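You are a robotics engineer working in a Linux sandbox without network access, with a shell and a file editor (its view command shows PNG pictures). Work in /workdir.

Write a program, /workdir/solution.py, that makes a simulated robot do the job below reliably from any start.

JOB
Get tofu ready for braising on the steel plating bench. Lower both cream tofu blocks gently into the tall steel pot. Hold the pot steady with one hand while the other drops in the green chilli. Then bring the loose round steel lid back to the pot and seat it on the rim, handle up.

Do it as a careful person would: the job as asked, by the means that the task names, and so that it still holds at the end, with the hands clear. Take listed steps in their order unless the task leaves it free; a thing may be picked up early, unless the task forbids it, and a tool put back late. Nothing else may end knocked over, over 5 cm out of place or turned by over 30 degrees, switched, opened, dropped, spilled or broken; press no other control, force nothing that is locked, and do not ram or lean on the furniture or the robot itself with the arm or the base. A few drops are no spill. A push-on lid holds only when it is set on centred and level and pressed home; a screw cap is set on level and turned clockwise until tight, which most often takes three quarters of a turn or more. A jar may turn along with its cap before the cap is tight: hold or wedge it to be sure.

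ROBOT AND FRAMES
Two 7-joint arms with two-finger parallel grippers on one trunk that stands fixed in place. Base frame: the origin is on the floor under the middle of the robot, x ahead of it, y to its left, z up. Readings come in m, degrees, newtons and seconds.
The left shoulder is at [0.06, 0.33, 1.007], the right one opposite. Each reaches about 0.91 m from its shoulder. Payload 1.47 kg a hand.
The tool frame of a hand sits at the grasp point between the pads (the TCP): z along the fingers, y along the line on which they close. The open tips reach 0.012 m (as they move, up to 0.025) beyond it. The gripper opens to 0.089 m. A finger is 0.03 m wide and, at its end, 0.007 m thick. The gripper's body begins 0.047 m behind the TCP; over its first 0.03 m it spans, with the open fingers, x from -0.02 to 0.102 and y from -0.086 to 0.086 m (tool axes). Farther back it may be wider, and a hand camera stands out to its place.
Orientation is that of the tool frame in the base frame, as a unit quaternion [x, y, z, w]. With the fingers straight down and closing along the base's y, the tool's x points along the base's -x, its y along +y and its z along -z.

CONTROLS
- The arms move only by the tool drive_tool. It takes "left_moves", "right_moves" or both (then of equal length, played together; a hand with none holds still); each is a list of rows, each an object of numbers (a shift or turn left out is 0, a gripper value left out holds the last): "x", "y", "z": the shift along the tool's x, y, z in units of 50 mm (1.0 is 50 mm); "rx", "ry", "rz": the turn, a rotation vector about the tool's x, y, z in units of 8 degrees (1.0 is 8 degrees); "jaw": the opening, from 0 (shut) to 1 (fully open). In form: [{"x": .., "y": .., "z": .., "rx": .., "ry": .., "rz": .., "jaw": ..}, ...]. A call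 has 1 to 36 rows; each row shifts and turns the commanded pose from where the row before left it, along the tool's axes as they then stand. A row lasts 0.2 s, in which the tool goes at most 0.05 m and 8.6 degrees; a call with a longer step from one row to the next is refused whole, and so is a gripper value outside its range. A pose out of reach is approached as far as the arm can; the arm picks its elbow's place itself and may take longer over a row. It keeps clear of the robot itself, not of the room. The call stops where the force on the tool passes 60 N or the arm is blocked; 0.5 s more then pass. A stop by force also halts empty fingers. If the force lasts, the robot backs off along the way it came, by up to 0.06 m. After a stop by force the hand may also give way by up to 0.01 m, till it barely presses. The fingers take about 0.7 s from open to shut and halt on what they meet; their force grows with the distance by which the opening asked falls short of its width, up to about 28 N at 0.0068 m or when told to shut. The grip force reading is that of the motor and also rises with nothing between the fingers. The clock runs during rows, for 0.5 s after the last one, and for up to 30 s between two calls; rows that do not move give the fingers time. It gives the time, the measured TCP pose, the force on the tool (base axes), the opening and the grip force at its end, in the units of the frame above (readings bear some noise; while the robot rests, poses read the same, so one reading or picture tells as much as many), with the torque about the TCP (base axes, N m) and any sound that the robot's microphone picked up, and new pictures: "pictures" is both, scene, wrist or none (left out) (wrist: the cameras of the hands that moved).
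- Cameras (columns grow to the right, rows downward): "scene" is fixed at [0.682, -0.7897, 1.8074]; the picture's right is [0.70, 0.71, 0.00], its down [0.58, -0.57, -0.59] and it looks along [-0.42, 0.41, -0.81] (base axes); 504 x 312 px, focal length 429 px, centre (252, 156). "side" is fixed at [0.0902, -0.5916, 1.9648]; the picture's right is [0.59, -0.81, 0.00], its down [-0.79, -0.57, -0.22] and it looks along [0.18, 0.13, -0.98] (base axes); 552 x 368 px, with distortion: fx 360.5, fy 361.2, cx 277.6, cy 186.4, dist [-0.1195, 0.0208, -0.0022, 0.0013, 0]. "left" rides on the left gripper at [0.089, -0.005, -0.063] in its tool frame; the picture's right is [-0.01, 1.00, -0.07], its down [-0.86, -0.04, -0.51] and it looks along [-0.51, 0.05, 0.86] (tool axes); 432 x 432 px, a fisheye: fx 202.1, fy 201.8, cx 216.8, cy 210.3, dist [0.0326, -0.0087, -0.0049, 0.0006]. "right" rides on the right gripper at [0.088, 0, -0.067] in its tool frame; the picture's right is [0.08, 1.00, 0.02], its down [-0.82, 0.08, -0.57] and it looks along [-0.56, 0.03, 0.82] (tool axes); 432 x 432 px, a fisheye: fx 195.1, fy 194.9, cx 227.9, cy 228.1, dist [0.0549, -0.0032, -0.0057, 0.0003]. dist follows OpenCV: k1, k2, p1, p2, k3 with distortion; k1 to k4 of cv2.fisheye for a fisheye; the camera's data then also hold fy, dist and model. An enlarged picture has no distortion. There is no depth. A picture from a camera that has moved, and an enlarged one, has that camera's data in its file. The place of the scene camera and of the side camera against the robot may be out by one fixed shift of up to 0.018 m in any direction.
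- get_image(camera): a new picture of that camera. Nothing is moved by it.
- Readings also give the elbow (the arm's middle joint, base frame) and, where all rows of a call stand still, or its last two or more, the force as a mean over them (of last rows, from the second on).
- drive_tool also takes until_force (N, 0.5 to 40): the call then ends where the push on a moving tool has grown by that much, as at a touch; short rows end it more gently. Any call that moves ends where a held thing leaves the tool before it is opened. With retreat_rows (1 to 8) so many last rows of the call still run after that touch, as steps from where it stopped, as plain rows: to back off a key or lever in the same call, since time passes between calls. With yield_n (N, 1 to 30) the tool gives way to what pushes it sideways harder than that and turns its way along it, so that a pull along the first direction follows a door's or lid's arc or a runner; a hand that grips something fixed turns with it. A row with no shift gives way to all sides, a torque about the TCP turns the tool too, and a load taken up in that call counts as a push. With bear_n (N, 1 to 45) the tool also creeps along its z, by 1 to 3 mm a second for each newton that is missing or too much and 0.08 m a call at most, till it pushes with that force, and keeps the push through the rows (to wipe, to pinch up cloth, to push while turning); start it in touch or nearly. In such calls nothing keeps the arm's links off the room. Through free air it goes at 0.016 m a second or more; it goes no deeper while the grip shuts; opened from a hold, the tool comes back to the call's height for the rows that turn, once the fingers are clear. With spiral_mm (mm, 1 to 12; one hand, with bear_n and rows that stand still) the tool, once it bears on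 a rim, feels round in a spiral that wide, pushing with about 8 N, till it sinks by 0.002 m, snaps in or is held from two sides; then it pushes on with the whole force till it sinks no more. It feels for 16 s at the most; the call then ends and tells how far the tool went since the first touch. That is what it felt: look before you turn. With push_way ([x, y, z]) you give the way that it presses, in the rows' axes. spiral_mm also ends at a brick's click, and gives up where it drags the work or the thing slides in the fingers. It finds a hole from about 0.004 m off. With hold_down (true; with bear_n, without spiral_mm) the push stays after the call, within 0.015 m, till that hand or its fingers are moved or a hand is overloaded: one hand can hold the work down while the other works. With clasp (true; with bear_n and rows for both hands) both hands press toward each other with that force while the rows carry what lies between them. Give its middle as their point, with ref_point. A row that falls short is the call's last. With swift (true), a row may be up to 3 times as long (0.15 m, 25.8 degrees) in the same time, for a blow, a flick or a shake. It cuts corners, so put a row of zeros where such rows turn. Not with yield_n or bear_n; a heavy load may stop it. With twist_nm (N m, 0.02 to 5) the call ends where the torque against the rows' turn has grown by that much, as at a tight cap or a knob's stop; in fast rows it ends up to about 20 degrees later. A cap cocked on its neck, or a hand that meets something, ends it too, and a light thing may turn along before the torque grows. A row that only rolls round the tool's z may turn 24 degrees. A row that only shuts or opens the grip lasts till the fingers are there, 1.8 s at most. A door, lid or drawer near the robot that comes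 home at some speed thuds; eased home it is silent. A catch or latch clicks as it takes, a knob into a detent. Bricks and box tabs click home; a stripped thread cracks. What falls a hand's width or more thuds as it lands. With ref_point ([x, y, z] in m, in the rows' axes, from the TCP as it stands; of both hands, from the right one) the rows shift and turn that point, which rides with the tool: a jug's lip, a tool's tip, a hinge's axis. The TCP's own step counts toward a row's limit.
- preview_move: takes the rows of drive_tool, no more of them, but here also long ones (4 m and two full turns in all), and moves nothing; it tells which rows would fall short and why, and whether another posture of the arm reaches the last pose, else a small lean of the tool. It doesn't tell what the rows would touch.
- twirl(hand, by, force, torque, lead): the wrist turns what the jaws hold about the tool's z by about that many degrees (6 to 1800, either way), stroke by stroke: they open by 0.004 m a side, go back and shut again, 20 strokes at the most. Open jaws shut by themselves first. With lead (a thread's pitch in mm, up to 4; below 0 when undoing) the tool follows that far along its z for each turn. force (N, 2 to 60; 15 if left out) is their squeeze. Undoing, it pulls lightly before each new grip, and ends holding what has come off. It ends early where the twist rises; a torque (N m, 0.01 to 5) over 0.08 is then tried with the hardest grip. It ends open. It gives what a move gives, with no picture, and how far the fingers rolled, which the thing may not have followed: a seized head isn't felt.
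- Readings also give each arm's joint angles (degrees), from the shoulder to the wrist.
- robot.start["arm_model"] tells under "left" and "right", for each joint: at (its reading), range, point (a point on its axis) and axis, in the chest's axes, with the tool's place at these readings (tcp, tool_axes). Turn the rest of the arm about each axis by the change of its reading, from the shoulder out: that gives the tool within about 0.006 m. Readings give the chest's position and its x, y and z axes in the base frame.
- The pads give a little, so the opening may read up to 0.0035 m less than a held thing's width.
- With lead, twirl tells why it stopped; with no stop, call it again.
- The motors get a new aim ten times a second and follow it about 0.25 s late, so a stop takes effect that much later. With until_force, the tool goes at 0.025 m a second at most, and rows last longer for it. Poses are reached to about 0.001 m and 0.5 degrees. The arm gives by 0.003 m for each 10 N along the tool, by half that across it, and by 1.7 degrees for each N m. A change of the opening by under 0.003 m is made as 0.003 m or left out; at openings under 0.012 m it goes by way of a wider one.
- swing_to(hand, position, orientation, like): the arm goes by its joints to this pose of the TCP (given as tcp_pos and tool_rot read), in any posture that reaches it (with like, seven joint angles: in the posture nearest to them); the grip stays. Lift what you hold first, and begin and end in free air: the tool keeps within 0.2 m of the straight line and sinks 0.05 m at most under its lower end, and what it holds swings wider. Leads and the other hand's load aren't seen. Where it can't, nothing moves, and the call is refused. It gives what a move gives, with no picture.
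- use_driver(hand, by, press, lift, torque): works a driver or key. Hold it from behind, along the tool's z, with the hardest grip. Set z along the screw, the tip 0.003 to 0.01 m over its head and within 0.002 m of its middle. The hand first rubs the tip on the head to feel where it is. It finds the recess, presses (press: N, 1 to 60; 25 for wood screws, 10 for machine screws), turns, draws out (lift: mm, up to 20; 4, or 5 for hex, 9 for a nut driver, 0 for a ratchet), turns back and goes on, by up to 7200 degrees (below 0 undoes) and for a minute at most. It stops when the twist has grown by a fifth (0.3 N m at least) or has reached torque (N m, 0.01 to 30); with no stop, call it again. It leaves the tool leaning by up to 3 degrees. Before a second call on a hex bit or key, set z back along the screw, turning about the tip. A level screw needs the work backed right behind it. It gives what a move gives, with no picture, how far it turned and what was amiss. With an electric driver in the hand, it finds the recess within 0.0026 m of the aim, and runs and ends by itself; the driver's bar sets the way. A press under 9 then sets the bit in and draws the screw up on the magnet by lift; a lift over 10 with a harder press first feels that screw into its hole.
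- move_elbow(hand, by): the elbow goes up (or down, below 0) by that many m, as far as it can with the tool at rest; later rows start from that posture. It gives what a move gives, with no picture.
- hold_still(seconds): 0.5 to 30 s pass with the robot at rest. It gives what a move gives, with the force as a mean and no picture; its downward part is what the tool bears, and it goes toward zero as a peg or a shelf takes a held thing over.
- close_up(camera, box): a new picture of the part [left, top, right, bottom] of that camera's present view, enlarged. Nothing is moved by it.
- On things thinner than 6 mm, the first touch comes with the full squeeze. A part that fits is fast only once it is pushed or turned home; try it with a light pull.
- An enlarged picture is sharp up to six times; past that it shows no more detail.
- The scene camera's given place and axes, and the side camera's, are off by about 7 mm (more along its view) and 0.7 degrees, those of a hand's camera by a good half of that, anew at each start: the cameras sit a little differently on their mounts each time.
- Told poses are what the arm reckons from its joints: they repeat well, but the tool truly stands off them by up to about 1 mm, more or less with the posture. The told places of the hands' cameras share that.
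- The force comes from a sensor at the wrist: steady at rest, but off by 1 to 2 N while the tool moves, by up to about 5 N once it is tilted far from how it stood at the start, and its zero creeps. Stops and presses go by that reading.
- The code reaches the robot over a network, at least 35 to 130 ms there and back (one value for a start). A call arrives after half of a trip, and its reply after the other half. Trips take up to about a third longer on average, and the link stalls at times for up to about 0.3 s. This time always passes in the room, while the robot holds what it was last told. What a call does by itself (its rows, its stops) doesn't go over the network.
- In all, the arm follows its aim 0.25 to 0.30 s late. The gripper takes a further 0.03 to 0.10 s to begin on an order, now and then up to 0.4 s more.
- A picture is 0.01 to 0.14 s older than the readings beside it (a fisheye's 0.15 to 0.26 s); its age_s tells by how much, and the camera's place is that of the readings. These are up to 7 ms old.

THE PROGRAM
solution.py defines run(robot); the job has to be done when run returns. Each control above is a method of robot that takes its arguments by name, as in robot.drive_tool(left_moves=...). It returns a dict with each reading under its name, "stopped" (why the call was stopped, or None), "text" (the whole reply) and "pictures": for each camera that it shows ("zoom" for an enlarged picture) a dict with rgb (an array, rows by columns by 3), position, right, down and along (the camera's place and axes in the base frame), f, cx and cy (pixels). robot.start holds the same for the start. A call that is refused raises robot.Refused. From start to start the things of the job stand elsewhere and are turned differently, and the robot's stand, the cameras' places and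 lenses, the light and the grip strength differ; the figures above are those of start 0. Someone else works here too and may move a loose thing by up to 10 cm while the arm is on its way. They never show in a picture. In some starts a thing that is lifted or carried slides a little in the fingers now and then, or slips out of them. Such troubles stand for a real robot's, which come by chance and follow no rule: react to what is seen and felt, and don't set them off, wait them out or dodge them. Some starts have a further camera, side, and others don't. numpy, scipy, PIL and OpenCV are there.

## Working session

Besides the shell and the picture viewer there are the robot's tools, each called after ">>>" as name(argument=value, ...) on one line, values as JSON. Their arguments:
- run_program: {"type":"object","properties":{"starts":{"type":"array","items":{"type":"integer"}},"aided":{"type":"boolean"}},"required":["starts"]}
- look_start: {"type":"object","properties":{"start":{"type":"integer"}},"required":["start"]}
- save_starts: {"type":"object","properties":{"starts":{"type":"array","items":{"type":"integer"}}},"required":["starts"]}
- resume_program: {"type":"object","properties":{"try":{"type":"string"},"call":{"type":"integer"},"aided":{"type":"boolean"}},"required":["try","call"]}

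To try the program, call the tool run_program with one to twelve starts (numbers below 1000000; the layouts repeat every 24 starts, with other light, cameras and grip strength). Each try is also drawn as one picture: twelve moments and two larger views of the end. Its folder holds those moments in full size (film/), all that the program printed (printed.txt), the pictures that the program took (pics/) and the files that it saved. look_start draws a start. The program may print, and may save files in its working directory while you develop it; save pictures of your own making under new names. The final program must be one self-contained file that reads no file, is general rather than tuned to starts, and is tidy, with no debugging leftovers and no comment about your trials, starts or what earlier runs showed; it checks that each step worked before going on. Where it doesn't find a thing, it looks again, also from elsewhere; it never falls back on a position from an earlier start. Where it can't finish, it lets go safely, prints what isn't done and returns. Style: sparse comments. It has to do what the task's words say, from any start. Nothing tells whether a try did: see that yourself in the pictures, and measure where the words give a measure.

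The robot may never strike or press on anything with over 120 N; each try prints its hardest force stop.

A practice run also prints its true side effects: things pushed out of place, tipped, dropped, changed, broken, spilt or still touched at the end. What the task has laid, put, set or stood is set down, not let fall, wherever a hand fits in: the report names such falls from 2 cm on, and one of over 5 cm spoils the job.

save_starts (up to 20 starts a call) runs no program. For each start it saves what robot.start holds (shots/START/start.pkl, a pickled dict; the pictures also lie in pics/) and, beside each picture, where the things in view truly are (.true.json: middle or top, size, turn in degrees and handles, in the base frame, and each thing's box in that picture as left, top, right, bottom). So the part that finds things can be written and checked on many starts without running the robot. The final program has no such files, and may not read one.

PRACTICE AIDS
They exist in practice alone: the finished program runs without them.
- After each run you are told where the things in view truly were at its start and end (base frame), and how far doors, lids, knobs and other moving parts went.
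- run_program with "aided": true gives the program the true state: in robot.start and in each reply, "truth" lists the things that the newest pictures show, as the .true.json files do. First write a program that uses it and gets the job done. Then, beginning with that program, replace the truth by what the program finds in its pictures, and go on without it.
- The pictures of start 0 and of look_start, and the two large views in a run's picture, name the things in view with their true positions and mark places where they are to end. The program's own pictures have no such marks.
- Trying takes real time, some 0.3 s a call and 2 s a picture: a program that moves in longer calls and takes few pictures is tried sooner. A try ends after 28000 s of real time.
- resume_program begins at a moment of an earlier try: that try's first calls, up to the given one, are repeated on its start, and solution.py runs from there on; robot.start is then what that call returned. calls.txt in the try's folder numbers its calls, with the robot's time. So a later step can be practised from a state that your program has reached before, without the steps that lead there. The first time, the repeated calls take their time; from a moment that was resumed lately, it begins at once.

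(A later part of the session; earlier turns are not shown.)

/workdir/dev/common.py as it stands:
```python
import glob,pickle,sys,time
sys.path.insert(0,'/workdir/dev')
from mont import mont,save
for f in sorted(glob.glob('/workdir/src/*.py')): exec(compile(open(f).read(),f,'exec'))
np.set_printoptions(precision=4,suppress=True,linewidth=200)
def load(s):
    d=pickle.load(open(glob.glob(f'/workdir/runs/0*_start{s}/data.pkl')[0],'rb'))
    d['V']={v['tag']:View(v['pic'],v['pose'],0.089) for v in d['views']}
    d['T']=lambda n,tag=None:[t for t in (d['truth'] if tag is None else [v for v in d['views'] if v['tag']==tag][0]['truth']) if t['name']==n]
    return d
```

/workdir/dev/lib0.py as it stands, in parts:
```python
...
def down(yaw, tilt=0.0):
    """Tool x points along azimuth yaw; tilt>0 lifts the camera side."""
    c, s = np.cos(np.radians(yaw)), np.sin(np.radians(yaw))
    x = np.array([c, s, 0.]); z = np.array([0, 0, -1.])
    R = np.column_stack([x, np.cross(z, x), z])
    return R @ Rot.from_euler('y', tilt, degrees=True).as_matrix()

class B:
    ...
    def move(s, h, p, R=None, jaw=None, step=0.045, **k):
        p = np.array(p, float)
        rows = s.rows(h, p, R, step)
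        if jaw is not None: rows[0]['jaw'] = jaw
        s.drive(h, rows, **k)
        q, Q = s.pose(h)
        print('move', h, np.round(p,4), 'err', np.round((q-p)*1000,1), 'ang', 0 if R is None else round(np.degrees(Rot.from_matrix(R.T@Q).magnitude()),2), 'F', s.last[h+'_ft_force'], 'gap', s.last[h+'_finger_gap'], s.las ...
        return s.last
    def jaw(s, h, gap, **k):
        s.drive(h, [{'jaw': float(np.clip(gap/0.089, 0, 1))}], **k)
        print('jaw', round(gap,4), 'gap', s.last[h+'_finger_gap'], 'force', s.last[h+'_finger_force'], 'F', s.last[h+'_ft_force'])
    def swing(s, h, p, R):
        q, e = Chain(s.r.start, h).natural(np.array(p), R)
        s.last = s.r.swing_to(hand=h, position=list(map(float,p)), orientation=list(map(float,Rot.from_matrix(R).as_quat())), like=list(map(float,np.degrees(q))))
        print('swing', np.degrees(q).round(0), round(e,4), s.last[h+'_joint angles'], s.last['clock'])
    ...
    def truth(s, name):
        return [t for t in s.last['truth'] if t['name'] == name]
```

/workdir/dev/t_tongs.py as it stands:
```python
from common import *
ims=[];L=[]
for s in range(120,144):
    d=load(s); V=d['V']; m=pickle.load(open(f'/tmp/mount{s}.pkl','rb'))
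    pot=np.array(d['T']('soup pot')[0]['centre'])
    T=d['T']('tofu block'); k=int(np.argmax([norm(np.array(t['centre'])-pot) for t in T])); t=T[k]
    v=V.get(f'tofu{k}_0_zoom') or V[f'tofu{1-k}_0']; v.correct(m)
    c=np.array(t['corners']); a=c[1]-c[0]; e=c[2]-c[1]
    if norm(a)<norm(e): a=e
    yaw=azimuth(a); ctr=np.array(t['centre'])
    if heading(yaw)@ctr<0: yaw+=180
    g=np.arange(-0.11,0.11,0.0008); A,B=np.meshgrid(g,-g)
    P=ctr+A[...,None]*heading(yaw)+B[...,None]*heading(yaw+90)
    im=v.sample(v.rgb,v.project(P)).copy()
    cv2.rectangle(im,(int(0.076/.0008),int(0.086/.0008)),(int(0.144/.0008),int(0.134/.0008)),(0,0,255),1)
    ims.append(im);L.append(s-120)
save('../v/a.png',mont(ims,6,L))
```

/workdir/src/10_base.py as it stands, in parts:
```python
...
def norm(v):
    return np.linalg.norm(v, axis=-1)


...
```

View /workdir/v/a.png

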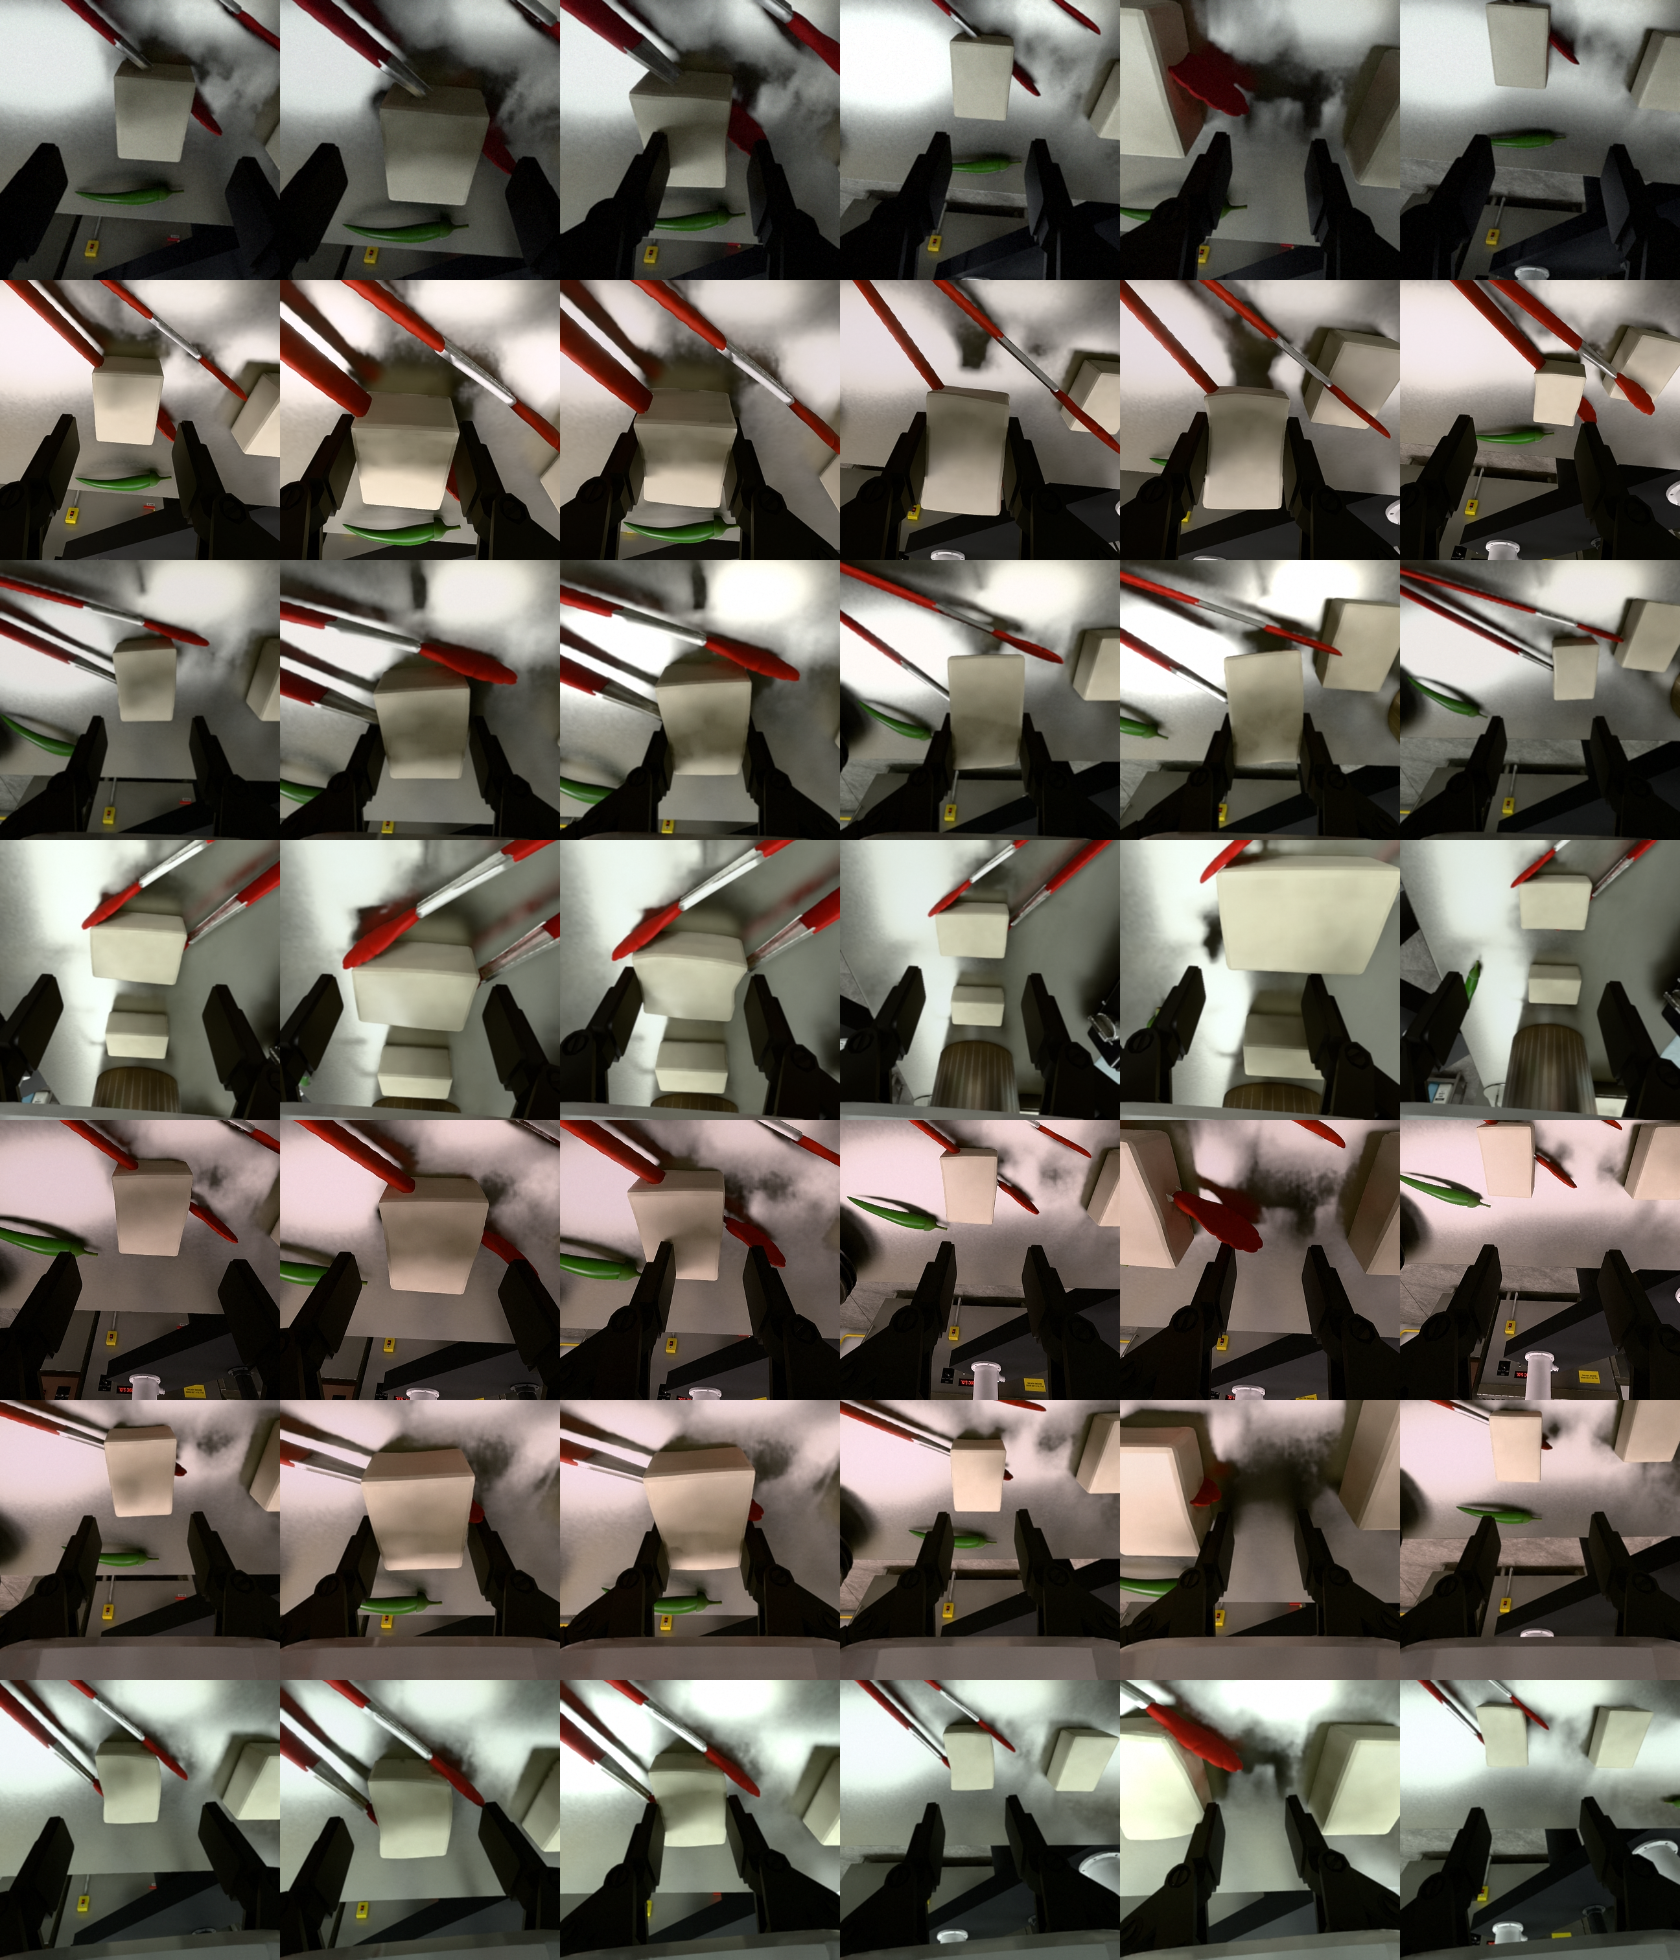

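```bash
cd /workdir
cat > dev/e7.py <<'E'
import sys
def axes(t):
    c = np.array(t['corners']); a = c[1]-c[0]; e = c[2]-c[1]
    if np.linalg.norm(a) < np.linalg.norm(e): a, e = e, a
    yaw = np.degrees(np.arctan2(a[1], a[0]))
    return yaw+180 if np.cos(np.radians(yaw+45)) < 0 else yaw
SPEC={(0.657,-0.239):(-0.016,0.062,241),(0.629,-0.252):(0.008,0.06,225),(0.615,-0.251):(-0.014,0.06,250)}
def run(robot):
    sys.stdout=open('log.txt','w')
    b = B(robot); h='right'
    pot = b.truth('soup pot')[0]; tofus = sorted(b.truth('tofu block'), key=lambda t: np.linalg.norm(np.array(t['centre'])-pot['centre']))
    bench = pot['foot_top_z'][0]
    b.swing('left', [0.33, 0.33, 1.25], down(10))
    t = tofus[1]; yaw = axes(t); ctr = np.array(t['centre'])
    off,op,ang=SPEC[min(SPEC,key=lambda k:np.linalg.norm(ctr[:2]-k))]
    w=0.048
    R = down(yaw)
    tcp=ctr+off*R[:,0]; tcp[2]=bench+0.029
    b.swing(h, [tcp[0], tcp[1], 1.1], R); b.jaw(h,op)
    P=[]
    def snap():
        r=robot.close_up(camera=h,box=[76,90,356,370]); P.append(r['pictures']['zoom']['rgb']); print([(t['name'],t['centre'],t.get('yaw'),t.get('size')) for t in r['truth'] if t['name'][:2]=='to'])
    b.move(h, tcp+[0,0,0.05], R)
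    b.move(h, tcp, R, step=0.003, until_force=2)
    for g in (w+0.004,w-0.0045): b.jaw(h,g)
    snap()
    b.move(h, tcp+[0,0,0.002], R)
    u=down(yaw+ang)[:,0]
    for d in (0.015,0.03,0.05,0.08):
        b.move(h, tcp+[0,0,0.002]+d*u, R, step=0.002); snap()
    b.move(h, tcp+[0,0,0.03]+d*u, R, step=0.005); snap()
    cv2.imwrite('strip.png',np.hstack([cv2.resize(p,(280,280)) for p in P])[...,::-1])
E
cat dev/lib0.py dev/kin0.py dev/e7.py > solution.py
cat > dev/strip.sh <<'E'
cd /workdir; python3 -c "
import cv2,numpy as np,glob
cv2.imwrite('v/a.png',np.vstack([cv2.imread(f) for f in sorted(glob.glob('runs/$1_*/strip.png'))]))"
for f in runs/$1_*; do echo == $f; sed 's/move right//; s/err.* F/F/; s/ q .*//; s/; the commanded.*//' $f/log.txt | tail -n +${2:-5}; done
E
```

```text
(no output)
```

>>> run_program(starts=[1,4,17], aided=true)

```text
start 1: the program ran to its end; ended at 30 s after 19 calls; force stops 0; side effects: tofu is still touched; picture: runs/013_start1/film.png
truly, at the start (base frame, m): tofu block middle [0.534, -0.345, 0.827]; soup pot middle [0.403, -0.518, 0.902], turned 144.0 degrees; tofu block middle [0.629, -0.252, 0.827]; chilli middle [0.536, -0.165, 0.822], turned -124.0 degrees; pot lid middle [0.159, -0.637, 0.832], turned 115.0 degrees
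truly, at the end (base frame, m): tofu block middle [0.511, -0.362, 0.827]; soup pot middle [0.403, -0.518, 0.902], turned 144.0 degrees; tofu block middle [0.548, -0.256, 0.856]; chilli middle [0.536, -0.165, 0.822], turned -124.0 degrees; pot lid middle [0.159, -0.637, 0.832], turned 115.0 degrees; tongs middle [0.624, -0.299, 0.84], turned -174.0 degrees; side plate middle [0.527, -0.257, 0.658], turned -160.0 degrees; induction plate heat dial middle [0.652, -0.466, 0.849], turned to 210.0 degrees (shut 210.0, open 0.0); side plate middle [0.527, -0.258, 0.647], turned 117.0 degrees; side plate middle [0.527, -0.258, 0.636], turned 105.0 degrees; side plate middle [0.528, -0.258, 0.625], turned -138.0 degrees; side plate middle [0.527, -0.258, 0.614], turned -111.0 degrees; side plate middle [0.527, -0.258, 0.603], turned 27.0 degrees; side plate middle [0.526, -0.258, 0.592], turned 68.0 degrees; side plate middle [0.527, -0.257, 0.581], turned -159.0 degrees; side plate middle [0.527, -0.257, 0.559], turned -107.0 degrees
truly, parts that move: induction plate heat dial turns from 210 (shut) to 0 (open) degrees: 210 at the start, 210 to 210 on the way, 210 at the end

start 4: the program ran to its end; ended at 32 s after 19 calls; force stops 0; side effects: tongs was pushed out of place; tongs/arm is still touched; tofu is still touched; picture: runs/013_start4/film.png
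truly, at the start (base frame, m): tofu block middle [0.57, -0.334, 0.831]; soup pot middle [0.427, -0.389, 0.906], turned -38.0 degrees; tofu block middle [0.657, -0.239, 0.832]; chilli middle [0.671, -0.092, 0.826], turned -168.0 degrees; pot lid middle [0.208, -0.606, 0.836], turned -66.0 degrees
truly, at the end (base frame, m): tofu block middle [0.549, -0.344, 0.831]; soup pot middle [0.427, -0.389, 0.906], turned -38.0 degrees; tofu block middle [0.584, -0.267, 0.86]; chilli middle [0.671, -0.092, 0.826], turned -168.0 degrees; pot lid middle [0.208, -0.606, 0.836], turned -66.0 degrees; tongs middle [0.69, -0.264, 0.841], turned -160.0 degrees; induction plate heat dial middle [0.695, -0.447, 0.853], turned to 210.0 degrees (shut 210.0, open 0.0); side plate middle [0.609, -0.247, 0.607], turned 54.0 degrees; side plate middle [0.61, -0.247, 0.585], turned -132.0 degrees; side plate middle [0.61, -0.247, 0.563], turned -81.0 degrees; rice bowl middle [0.426, -0.413, 0.628], turned -5.0 degrees; rice bowl middle [0.426, -0.412, 0.614], turned -123.0 degrees; rice bowl middle [0.426, -0.413, 0.6], turned -146.0 degrees; side plate middle [0.764, 0.037, 0.851], turned 141.0 degrees; side plate middle [0.764, 0.036, 0.84], turned -77.0 degrees; side plate middle [0.765, 0.036, 0.83], turned 136.0 degrees
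truly, parts that move: induction plate heat dial turns from 210 (shut) to 0 (open) degrees: 210 at the start, 210 to 210 on the way, 210 at the end

start 17: the program ran to its end; ended at 31 s after 19 calls; force stops 0; side effects: tofu is still touched; picture: runs/013_start17/film.png
truly, at the start (base frame, m): tofu block middle [0.521, -0.342, 0.841]; soup pot middle [0.424, -0.532, 0.916], turned 113.0 degrees; tofu block middle [0.615, -0.251, 0.841]; chilli middle [0.301, -0.364, 0.836], turned 3.0 degrees; pot lid middle [0.115, -0.644, 0.846], turned 74.0 degrees
truly, at the end (base frame, m): tofu block middle [0.503, -0.361, 0.841]; soup pot middle [0.424, -0.532, 0.916], turned 113.0 degrees; tofu block middle [0.546, -0.289, 0.859]; chilli middle [0.301, -0.364, 0.836], turned 3.0 degrees; pot lid middle [0.115, -0.644, 0.846], turned 74.0 degrees; tongs middle [0.643, -0.293, 0.841], turned -143.0 degrees; induction plate heat dial middle [0.638, -0.464, 0.862], turned to 210.0 degrees (shut 210.0, open 0.0); side plate middle [0.749, 0.008, 0.861], turned 120.0 degrees; side plate middle [0.749, 0.007, 0.85], turned -98.0 degrees; side plate middle [0.75, 0.007, 0.839], turned 115.0 degrees; sizzle board middle [0.71, -0.074, 0.624], turned -102.0 degrees; induction plate middle [0.817, -0.537, 0.858], turned -136.0 degrees; sizzle board middle [0.708, -0.075, 0.6], turned -102.0 degrees; sizzle plate middle [0.831, -0.551, 0.909], turned 134.0 degrees; sizzle board middle [0.709, -0.074, 0.576], turned -102.0 degrees; bench cloth middle [0.563, -0.691, 0.827], its own corners [[0.665, -0.652, 0.826], [0.664, -0.653, 0.828], [0.517, -0.786, 0.828], [0.519, -0.788, 0.826]], 53% lying open
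truly, parts that move: induction plate heat dial turns from 210 (shut) to 0 (open) degrees: 210 at the start, 210 to 210 on the way, 210 at the end
```

```bash
cd /workdir && bash dev/strip.sh 013 7
```

```text
== runs/013_start1
jaw 0.0435 gap 0.0453 force 4.9 F [-0.1, -0.4, 0.8]
[('tofu block', [0.534, -0.345, 0.827], None, None), ('tofu block', [0.629, -0.252, 0.827], None, None), ('tongs', [0.705, -0.293, 0.827], -173.0, [0.269, 0.045, 0.03])]
 [ 0.6349 -0.2574  0.843 ] F [-0.3, -0.5, 0.7] gap 0.0453 4.4
 [ 0.62   -0.2581  0.843 ] F [1.3, -0.3, -0.3] gap 0.0447 4.2
[('tofu block', [0.534, -0.345, 0.827], None, None), ('tofu block', [0.614, -0.253, 0.828], None, None), ('tongs', [0.69, -0.295, 0.827], -173.0, [0.269, 0.045, 0.03])]
 [ 0.605  -0.2589  0.843 ] F [1.6, 0.0, -0.1] gap 0.0447 4.2
[('tofu block', [0.526, -0.349, 0.827], None, None), ('tofu block', [0.599, -0.253, 0.828], None, None), ('tongs', [0.676, -0.296, 0.827], -173.0, [0.269, 0.045, 0.03])]
 [ 0.585 -0.26   0.843] F [1.8, -0.4, -0.2] gap 0.0447 4.1
[('tofu block', [0.515, -0.357, 0.827], None, None), ('tofu block', [0.579, -0.254, 0.828], None, None), ('tongs', [0.657, -0.297, 0.827], -174.0, [0.269, 0.045, 0.03])]
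 [ 0.5551 -0.2616  0.843 ] F [1.5, -0.2, -0.6] gap 0.0447 4.1
[('tofu block', [0.51, -0.362, 0.827], None, None), ('tofu block', [0.55, -0.256, 0.828], None, None), ('tongs', [0.628, -0.298, 0.827], -174.0, [0.269, 0.045, 0.03])]
 [ 0.5551 -0.2616  0.871 ] F [0.2, -0.4, -2.1] gap 0.0447 4.0
[('tofu block', [0.511, -0.362, 0.827], None, None), ('tofu block', [0.548, -0.256, 0.856], None, None), ('tongs', [0.624, -0.299, 0.84], -174.0, [0.269, 0.045, 0.03])]
== runs/013_start17
jaw 0.0435 gap 0.0456 force 3.9 F [-0.1, 0.6, 0.7]
[('tofu block', [0.521, -0.342, 0.841], None, None), ('tofu block', [0.615, -0.251, 0.841], None, None), ('tongs', [0.713, -0.266, 0.841], -148.0, [0.269, 0.045, 0.03])]
 [ 0.6047 -0.2415  0.857 ] F [-0.5, 0.6, -0.9] gap 0.0452 2.7
 [ 0.5914 -0.2484  0.857 ] F [0.9, 0.2, -1.1] gap 0.0452 2.2
[('tofu block', [0.521, -0.342, 0.841], None, None), ('tofu block', [0.604, -0.258, 0.842], None, None), ('tongs', [0.704, -0.27, 0.841], -146.0, [0.269, 0.045, 0.03])]
 [ 0.5781 -0.2553  0.857 ] F [0.9, 0.3, -0.7] gap 0.0452 2.4
[('tofu block', [0.521, -0.342, 0.841], None, None), ('tofu block', [0.59, -0.265, 0.842], None, None), ('tongs', [0.691, -0.274, 0.841], -145.0, [0.269, 0.045, 0.03])]
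 [ 0.5603 -0.2645  0.857 ] F [1.0, 0.4, -0.5] gap 0.0452 2.9
[('tofu block', [0.521, -0.342, 0.841], None, None), ('tofu block', [0.573, -0.275, 0.842], None, None), ('tongs', [0.674, -0.282, 0.841], -143.0, [0.269, 0.045, 0.03])]
 [ 0.5337 -0.2783  0.857 ] F [0.8, 0.3, -0.9] gap 0.0452 2.6
[('tofu block', [0.503, -0.361, 0.841], None, None), ('tofu block', [0.547, -0.288, 0.842], None, None), ('tongs', [0.648, -0.293, 0.841], -142.0, [0.269, 0.045, 0.03])]
 [ 0.5337 -0.2783  0.885 ] F [0.2, -0.1, -1.6] gap 0.0444 3.3
[('tofu block', [0.503, -0.361, 0.841], None, None), ('tofu block', [0.546, -0.289, 0.859], None, None), ('tongs', [0.643, -0.293, 0.841], -143.0, [0.269, 0.045, 0.03])]
== runs/013_start4
jaw 0.0435 gap 0.0452 force 5.6 F [-1.3, -0.3, 1.0]
[('tofu block', [0.57, -0.334, 0.831], None, None), ('tofu block', [0.658, -0.239, 0.832], None, None), ('tongs', [0.765, -0.233, 0.831], -158.0, [0.269, 0.045, 0.03])]
 [ 0.645  -0.2284  0.847 ] F [-0.2, 0.2, -1.6] gap 0.0448 4.5
 [ 0.6309 -0.2334  0.847 ] F [-0.1, -0.3, -1.1] gap 0.0444 4.0
[('tofu block', [0.57, -0.334, 0.831], None, None), ('tofu block', [0.645, -0.244, 0.835], None, None), ('tongs', [0.752, -0.241, 0.831], -159.0, [0.269, 0.045, 0.03])]
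 [ 0.6167 -0.2385  0.847 ] F [-0.5, -0.1, -1.4] gap 0.0444 3.8
[('tofu block', [0.57, -0.334, 0.831], None, None), ('tofu block', [0.63, -0.25, 0.833], None, None), ('tongs', [0.737, -0.246, 0.831], -159.0, [0.269, 0.045, 0.03])]
 [ 0.5979 -0.2452  0.847 ] F [-0.4, -0.1, -2.1] gap 0.0444 3.6
[('tofu block', [0.57, -0.334, 0.831], None, None), ('tofu block', [0.611, -0.256, 0.835], None, None), ('tongs', [0.718, -0.253, 0.831], -160.0, [0.269, 0.045, 0.03])]
 [ 0.5696 -0.2552  0.847 ] F [0.5, 0.0, -1.3] gap 0.0444 4.6
[('tofu block', [0.549, -0.344, 0.831], None, None), ('tofu block', [0.583, -0.267, 0.834], None, None), ('tongs', [0.69, -0.263, 0.831], -159.0, [0.269, 0.045, 0.03])]
 [ 0.5696 -0.2552  0.875 ] F [-0.4, 0.0, -1.8] gap 0.0444 3.8
[('tofu block', [0.549, -0.344, 0.831], None, None), ('tofu block', [0.584, -0.267, 0.86], None, None), ('tongs', [0.69, -0.264, 0.841], -160.0, [0.269, 0.045, 0.03])]
```

View /workdir/v/a.png

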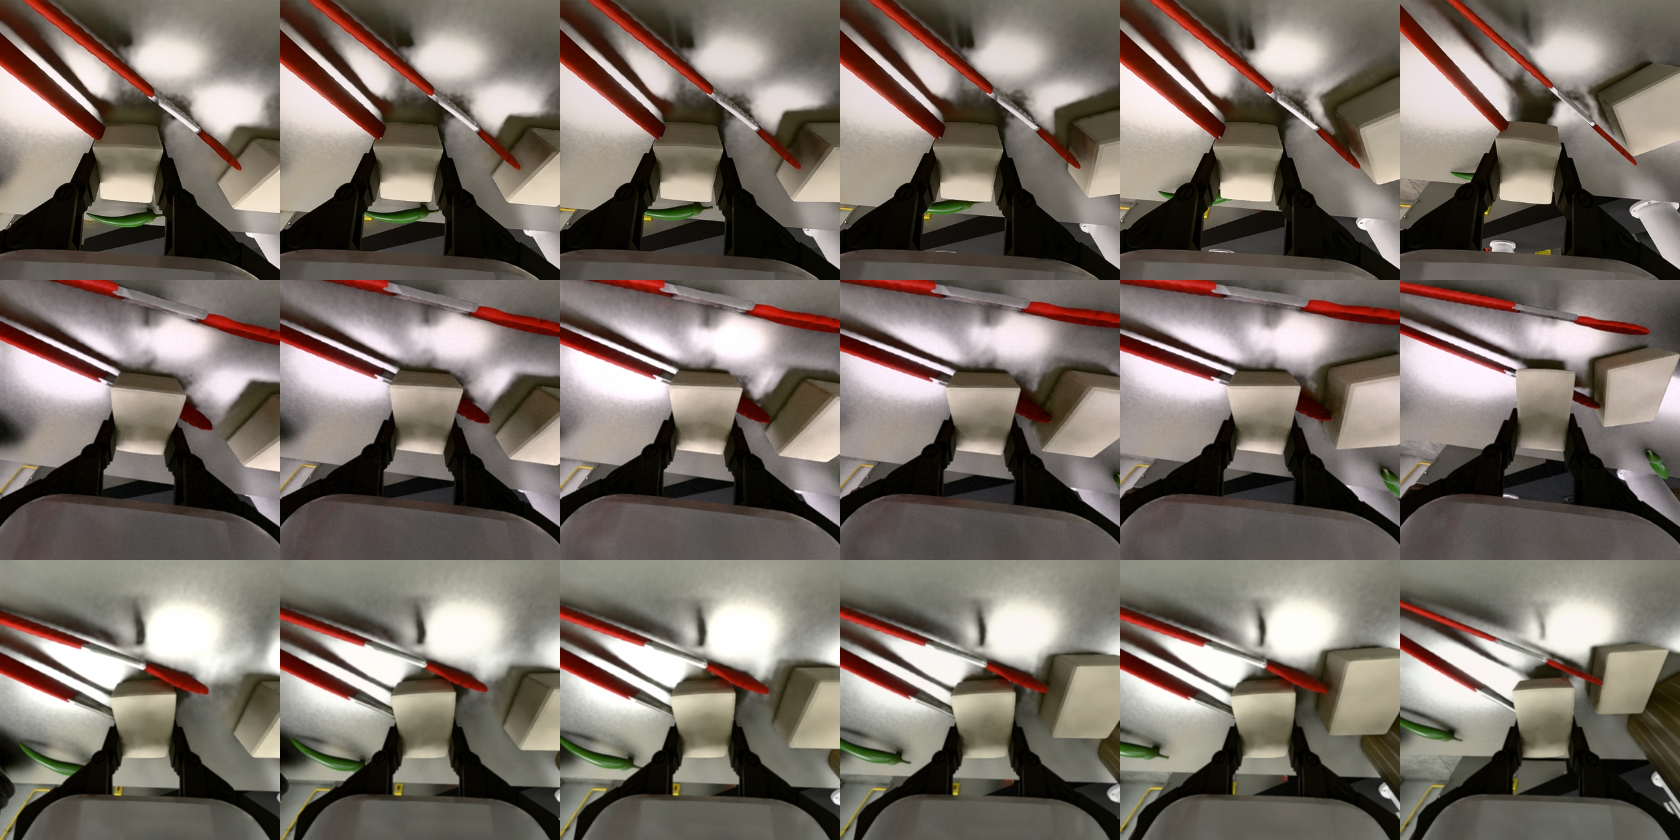

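```bash
cd /workdir
cat > dev/e8.py <<'E'
import sys
def axes(t):
    c = np.array(t['corners']); a = c[1]-c[0]; e = c[2]-c[1]
    if np.linalg.norm(a) < np.linalg.norm(e): a, e = e, a
    yaw = np.degrees(np.arctan2(a[1], a[0]))
    return yaw+180 if np.cos(np.radians(yaw+45)) < 0 else yaw
SPEC={(0.612,-0.323):(0.0388,0.0156,53),(0.629,-0.252):(0.0356,0.0244,41),(0.615,-0.251):(0.0364,0.0244,71),(0.597,-0.347):(-0.0084,0.022,31)}
def run(robot):
    sys.stdout=open('log.txt','w')
    b = B(robot); h='right'
    pot = b.truth('soup pot')[0]; tofus = sorted(b.truth('tofu block'), key=lambda t: np.linalg.norm(np.array(t['centre'])-pot['centre']))
    bench = pot['foot_top_z'][0]
    b.swing('left', [0.33, 0.33, 1.25], down(10))
    t = tofus[1]; yaw = axes(t); ctr = np.array(t['centre'])
    ex,ey,ang=SPEC[min(SPEC,key=lambda k:np.linalg.norm(ctr[:2]-k))]
    entry=ctr+ex*down(yaw)[:,0]+ey*down(yaw+90)[:,0]; u=down(yaw+ang)[:,0]
    R = down(yaw+ang,-10)
    back=0.085
    tip=entry+back*u; tip[2]=bench+0.005; tcp=tip-0.025*R[:,2]
    b.swing(h, [tcp[0]-0.1, tcp[1], 1.05], R); b.jaw(h,0.02)
    P=[]
    def snap(c):
        r=robot.close_up(camera=c,box=[76,90,356,370]); P.append(r['pictures']['zoom']['rgb']); print([(t['name'],t['centre'],t.get('yaw')) for t in r['truth'] if t['name'][:2]=='to'], b.last['left_ft_force'])
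    b.move(h, tcp+[0,0,0.04], R)
    b.move(h, tcp, R, step=0.003, until_force=3)
    b.jaw(h,0)
    snap(h)
    b.move(h, tcp+[0,0,0.04], R, step=0.01)
    S=np.array([0.545,-0.26,bench+0.045]); shift=S-entry; shift[2]=0.04
    b.move(h, tcp+shift, R, step=0.02); snap(h)
    RL=Rot.from_rotvec(down(-52-90)[:,0]*np.radians(22)).as_matrix()@down(yaw+ang+180,-10)
    pl=S+0.02*u-0.025*RL[:,2]
    b.swing('left', pl+[-0.12,0.2,0.2], RL); b.jaw('left',0.026)
    b.move('left', pl-0.06*RL[:,2], RL)
    b.move('left', pl, RL, step=0.003, until_force=3); b.jaw('left',0.022); snap(h)
    for d in np.arange(0.01,0.121,0.01):
        b.move(h, tcp+shift+d*u, R, step=0.002)
        if round(d*100) in (3,6,10): snap(h)
    cv2.imwrite('strip.png',np.hstack([cv2.resize(p,(280,280)) for p in P])[...,::-1])
E
cat dev/lib0.py dev/kin0.py dev/e8.py > solution.py; grep -n jaw runs/008_start0/printed.txt | tail -10
```

```text
42:jaw 0.07 gap 0.0699 force 0.0 F [-0.2, -0.2, 0.2]
47:jaw 0.072 gap 0.0729 force 1.9 F [-0.4, -1.4, 4.1]
48:jaw 0.069 gap 0.0697 force 2.2 F [1.1, -0.9, 4.9]
49:jaw 0.066 gap 0.0667 force 3.7 F [1.4, -0.9, 5.8]
50:jaw 0.063 gap 0.0639 force 4.4 F [-0.4, -1.5, 8.0]
55:jaw 0.06 gap 0.0596 force 0.2 F [-0.1, 0.0, -0.2]
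56:jaw 0.057 gap 0.0564 force 0.0 F [0.0, 0.0, -0.1]
57:jaw 0.054 gap 0.0536 force 0.1 F [-0.1, 0.1, -0.2]
58:jaw 0.051 gap 0.0504 force 0.1 F [-0.1, 0.0, -0.2]
60:jaw 0.085 gap 0.0844 force 0.1 F [-0.1, -0.3, 0.3]
```

>>> run_program(starts=[1,12,17,19], aided=true)

```text
start 1: the program ran to its end; ended at 51 s after 32 calls; force stops 0; side effects: none; picture: runs/014_start1/film.png
truly, at the start (base frame, m): tofu block middle [0.534, -0.345, 0.827]; soup pot middle [0.403, -0.518, 0.902], turned 144.0 degrees; tofu block middle [0.629, -0.252, 0.827]; chilli middle [0.536, -0.165, 0.822], turned -124.0 degrees; pot lid middle [0.159, -0.637, 0.832], turned 115.0 degrees
truly, at the end (base frame, m): tofu block middle [0.534, -0.345, 0.827]; soup pot middle [0.403, -0.518, 0.902], turned 144.0 degrees; tofu block middle [0.629, -0.252, 0.827]; chilli middle [0.536, -0.165, 0.822], turned -124.0 degrees; pot lid middle [0.159, -0.637, 0.832], turned 115.0 degrees; tongs middle [0.705, -0.294, 0.827], turned -173.0 degrees; induction plate heat dial middle [0.652, -0.466, 0.849], turned to 210.0 degrees (shut 210.0, open 0.0); side plate middle [0.527, -0.257, 0.658], turned -160.0 degrees; side plate middle [0.527, -0.258, 0.647], turned 117.0 degrees; side plate middle [0.527, -0.258, 0.636], turned 105.0 degrees; side plate middle [0.528, -0.258, 0.625], turned -138.0 degrees; sizzle board middle [0.944, -0.115, 0.872], turned 154.0 degrees; sizzle board middle [0.944, -0.114, 0.896], turned 154.0 degrees; sizzle board middle [0.944, -0.115, 0.848], turned 154.0 degrees; side plate middle [0.762, -0.002, 0.847], turned -151.0 degrees; sizzle board middle [0.945, -0.114, 0.92], turned 155.0 degrees
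truly, parts that move: induction plate heat dial turns from 210 (shut) to 0 (open) degrees: 210 at the start, 210 to 210 on the way, 210 at the end

start 12: the program ran to its end; ended at 51 s after 31 calls; force stops 0; side effects: tongs was pushed out of place; picture: runs/014_start12/film.png
truly, at the start (base frame, m): tofu block middle [0.508, -0.411, 0.844]; soup pot middle [0.401, -0.507, 0.919], turned -47.0 degrees; tofu block middle [0.612, -0.323, 0.845]; chilli middle [0.673, -0.225, 0.839], turned -160.0 degrees; pot lid middle [0.1, -0.675, 0.849], turned -179.0 degrees
truly, at the end (base frame, m): tofu block middle [0.5, -0.413, 0.844]; soup pot middle [0.401, -0.507, 0.919], turned -47.0 degrees; tofu block middle [0.526, -0.256, 0.845]; chilli middle [0.673, -0.225, 0.839], turned -160.0 degrees; pot lid middle [0.1, -0.675, 0.849], turned -179.0 degrees; tongs middle [0.598, -0.3, 0.844], turned -165.0 degrees; side plate middle [0.751, -0.065, 0.864], turned 169.0 degrees; side plate middle [0.751, -0.065, 0.853], turned -50.0 degrees; side plate middle [0.752, -0.065, 0.842], turned 164.0 degrees; sizzle board middle [0.938, -0.178, 0.889], turned 169.0 degrees; sizzle board middle [0.938, -0.177, 0.913], turned 169.0 degrees; sizzle board middle [0.938, -0.178, 0.865], turned 169.0 degrees; sizzle board middle [0.939, -0.177, 0.937], turned 169.0 degrees; sizzle board middle [0.938, -0.177, 0.841], turned 169.0 degrees; sizzle board middle [0.721, -0.177, 0.627], turned -100.0 degrees; induction plate heat dial middle [0.618, -0.539, 0.866], turned to 210.0 degrees (shut 210.0, open 0.0)
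truly, parts that move: induction plate heat dial turns from 210 (shut) to 0 (open) degrees: 210 at the start, 210 to 210 on the way, 210 at the end

start 17: the program ran to its end; ended at 56 s after 31 calls; force stops 0; side effects: none; picture: runs/014_start17/film.png
truly, at the start (base frame, m): tofu block middle [0.521, -0.342, 0.841]; soup pot middle [0.424, -0.532, 0.916], turned 113.0 degrees; tofu block middle [0.615, -0.251, 0.841]; chilli middle [0.301, -0.364, 0.836], turned 3.0 degrees; pot lid middle [0.115, -0.644, 0.846], turned 74.0 degrees
truly, at the end (base frame, m): tofu block middle [0.521, -0.342, 0.841]; soup pot middle [0.424, -0.532, 0.916], turned 113.0 degrees; tofu block middle [0.615, -0.251, 0.841]; chilli middle [0.301, -0.364, 0.836], turned 3.0 degrees; pot lid middle [0.115, -0.644, 0.846], turned 74.0 degrees; tongs middle [0.713, -0.266, 0.841], turned -148.0 degrees; side plate middle [0.749, 0.008, 0.861], turned 120.0 degrees; side plate middle [0.749, 0.007, 0.85], turned -98.0 degrees; side plate middle [0.75, 0.007, 0.839], turned 115.0 degrees; sizzle board middle [0.935, -0.117, 0.886], turned 153.0 degrees; sizzle board middle [0.935, -0.116, 0.91], turned 153.0 degrees; sizzle board middle [0.935, -0.117, 0.862], turned 154.0 degrees; sizzle board middle [0.936, -0.117, 0.934], turned 154.0 degrees; sizzle board middle [0.935, -0.116, 0.838], turned 153.0 degrees; induction plate heat dial middle [0.638, -0.464, 0.862], turned to 210.0 degrees (shut 210.0, open 0.0); sizzle board middle [0.71, -0.074, 0.624], turned -102.0 degrees
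truly, parts that move: induction plate heat dial turns from 210 (shut) to 0 (open) degrees: 210 at the start, 210 to 210 on the way, 210 at the end

start 19: the program ran to its end; ended at 51 s after 31 calls; force stops 0; side effects: tongs was pushed out of place; tongs/arm is still touched; picture: runs/014_start19/film.png
truly, at the start (base frame, m): tofu block middle [0.5, -0.433, 0.83]; soup pot middle [0.415, -0.613, 0.905], turned 104.0 degrees; tofu block middle [0.597, -0.347, 0.831]; chilli middle [0.292, -0.469, 0.825], turned 42.0 degrees; pot lid middle [0.081, -0.67, 0.835], turned -156.0 degrees
truly, at the end (base frame, m): tofu block middle [0.5, -0.433, 0.83]; soup pot middle [0.415, -0.613, 0.905], turned 104.0 degrees; tofu block middle [0.625, -0.301, 0.857]; chilli middle [0.292, -0.469, 0.825], turned 42.0 degrees; pot lid middle [0.081, -0.67, 0.835], turned -156.0 degrees; tongs middle [0.731, -0.333, 0.87], turned 176.0 degrees; sizzle board middle [0.944, -0.205, 0.875], turned 168.0 degrees; sizzle board middle [0.944, -0.204, 0.899], turned 168.0 degrees; side plate middle [0.762, -0.066, 0.85], turned 149.0 degrees; sizzle board middle [0.944, -0.205, 0.851], turned 169.0 degrees; side plate middle [0.762, -0.066, 0.839], turned -69.0 degrees; sizzle board middle [0.945, -0.205, 0.923], turned 169.0 degrees; side plate middle [0.763, -0.066, 0.829], turned 144.0 degrees; sizzle board middle [0.944, -0.204, 0.827], turned 168.0 degrees; side plate middle [0.506, -0.349, 0.661], turned -135.0 degrees; side plate middle [0.506, -0.351, 0.65], turned 141.0 degrees
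truly, parts that move: induction plate heat dial turns from 210 (shut) to 0 (open) degrees: 210 at the start, 210 to 210 on the way, 210 at the end
```

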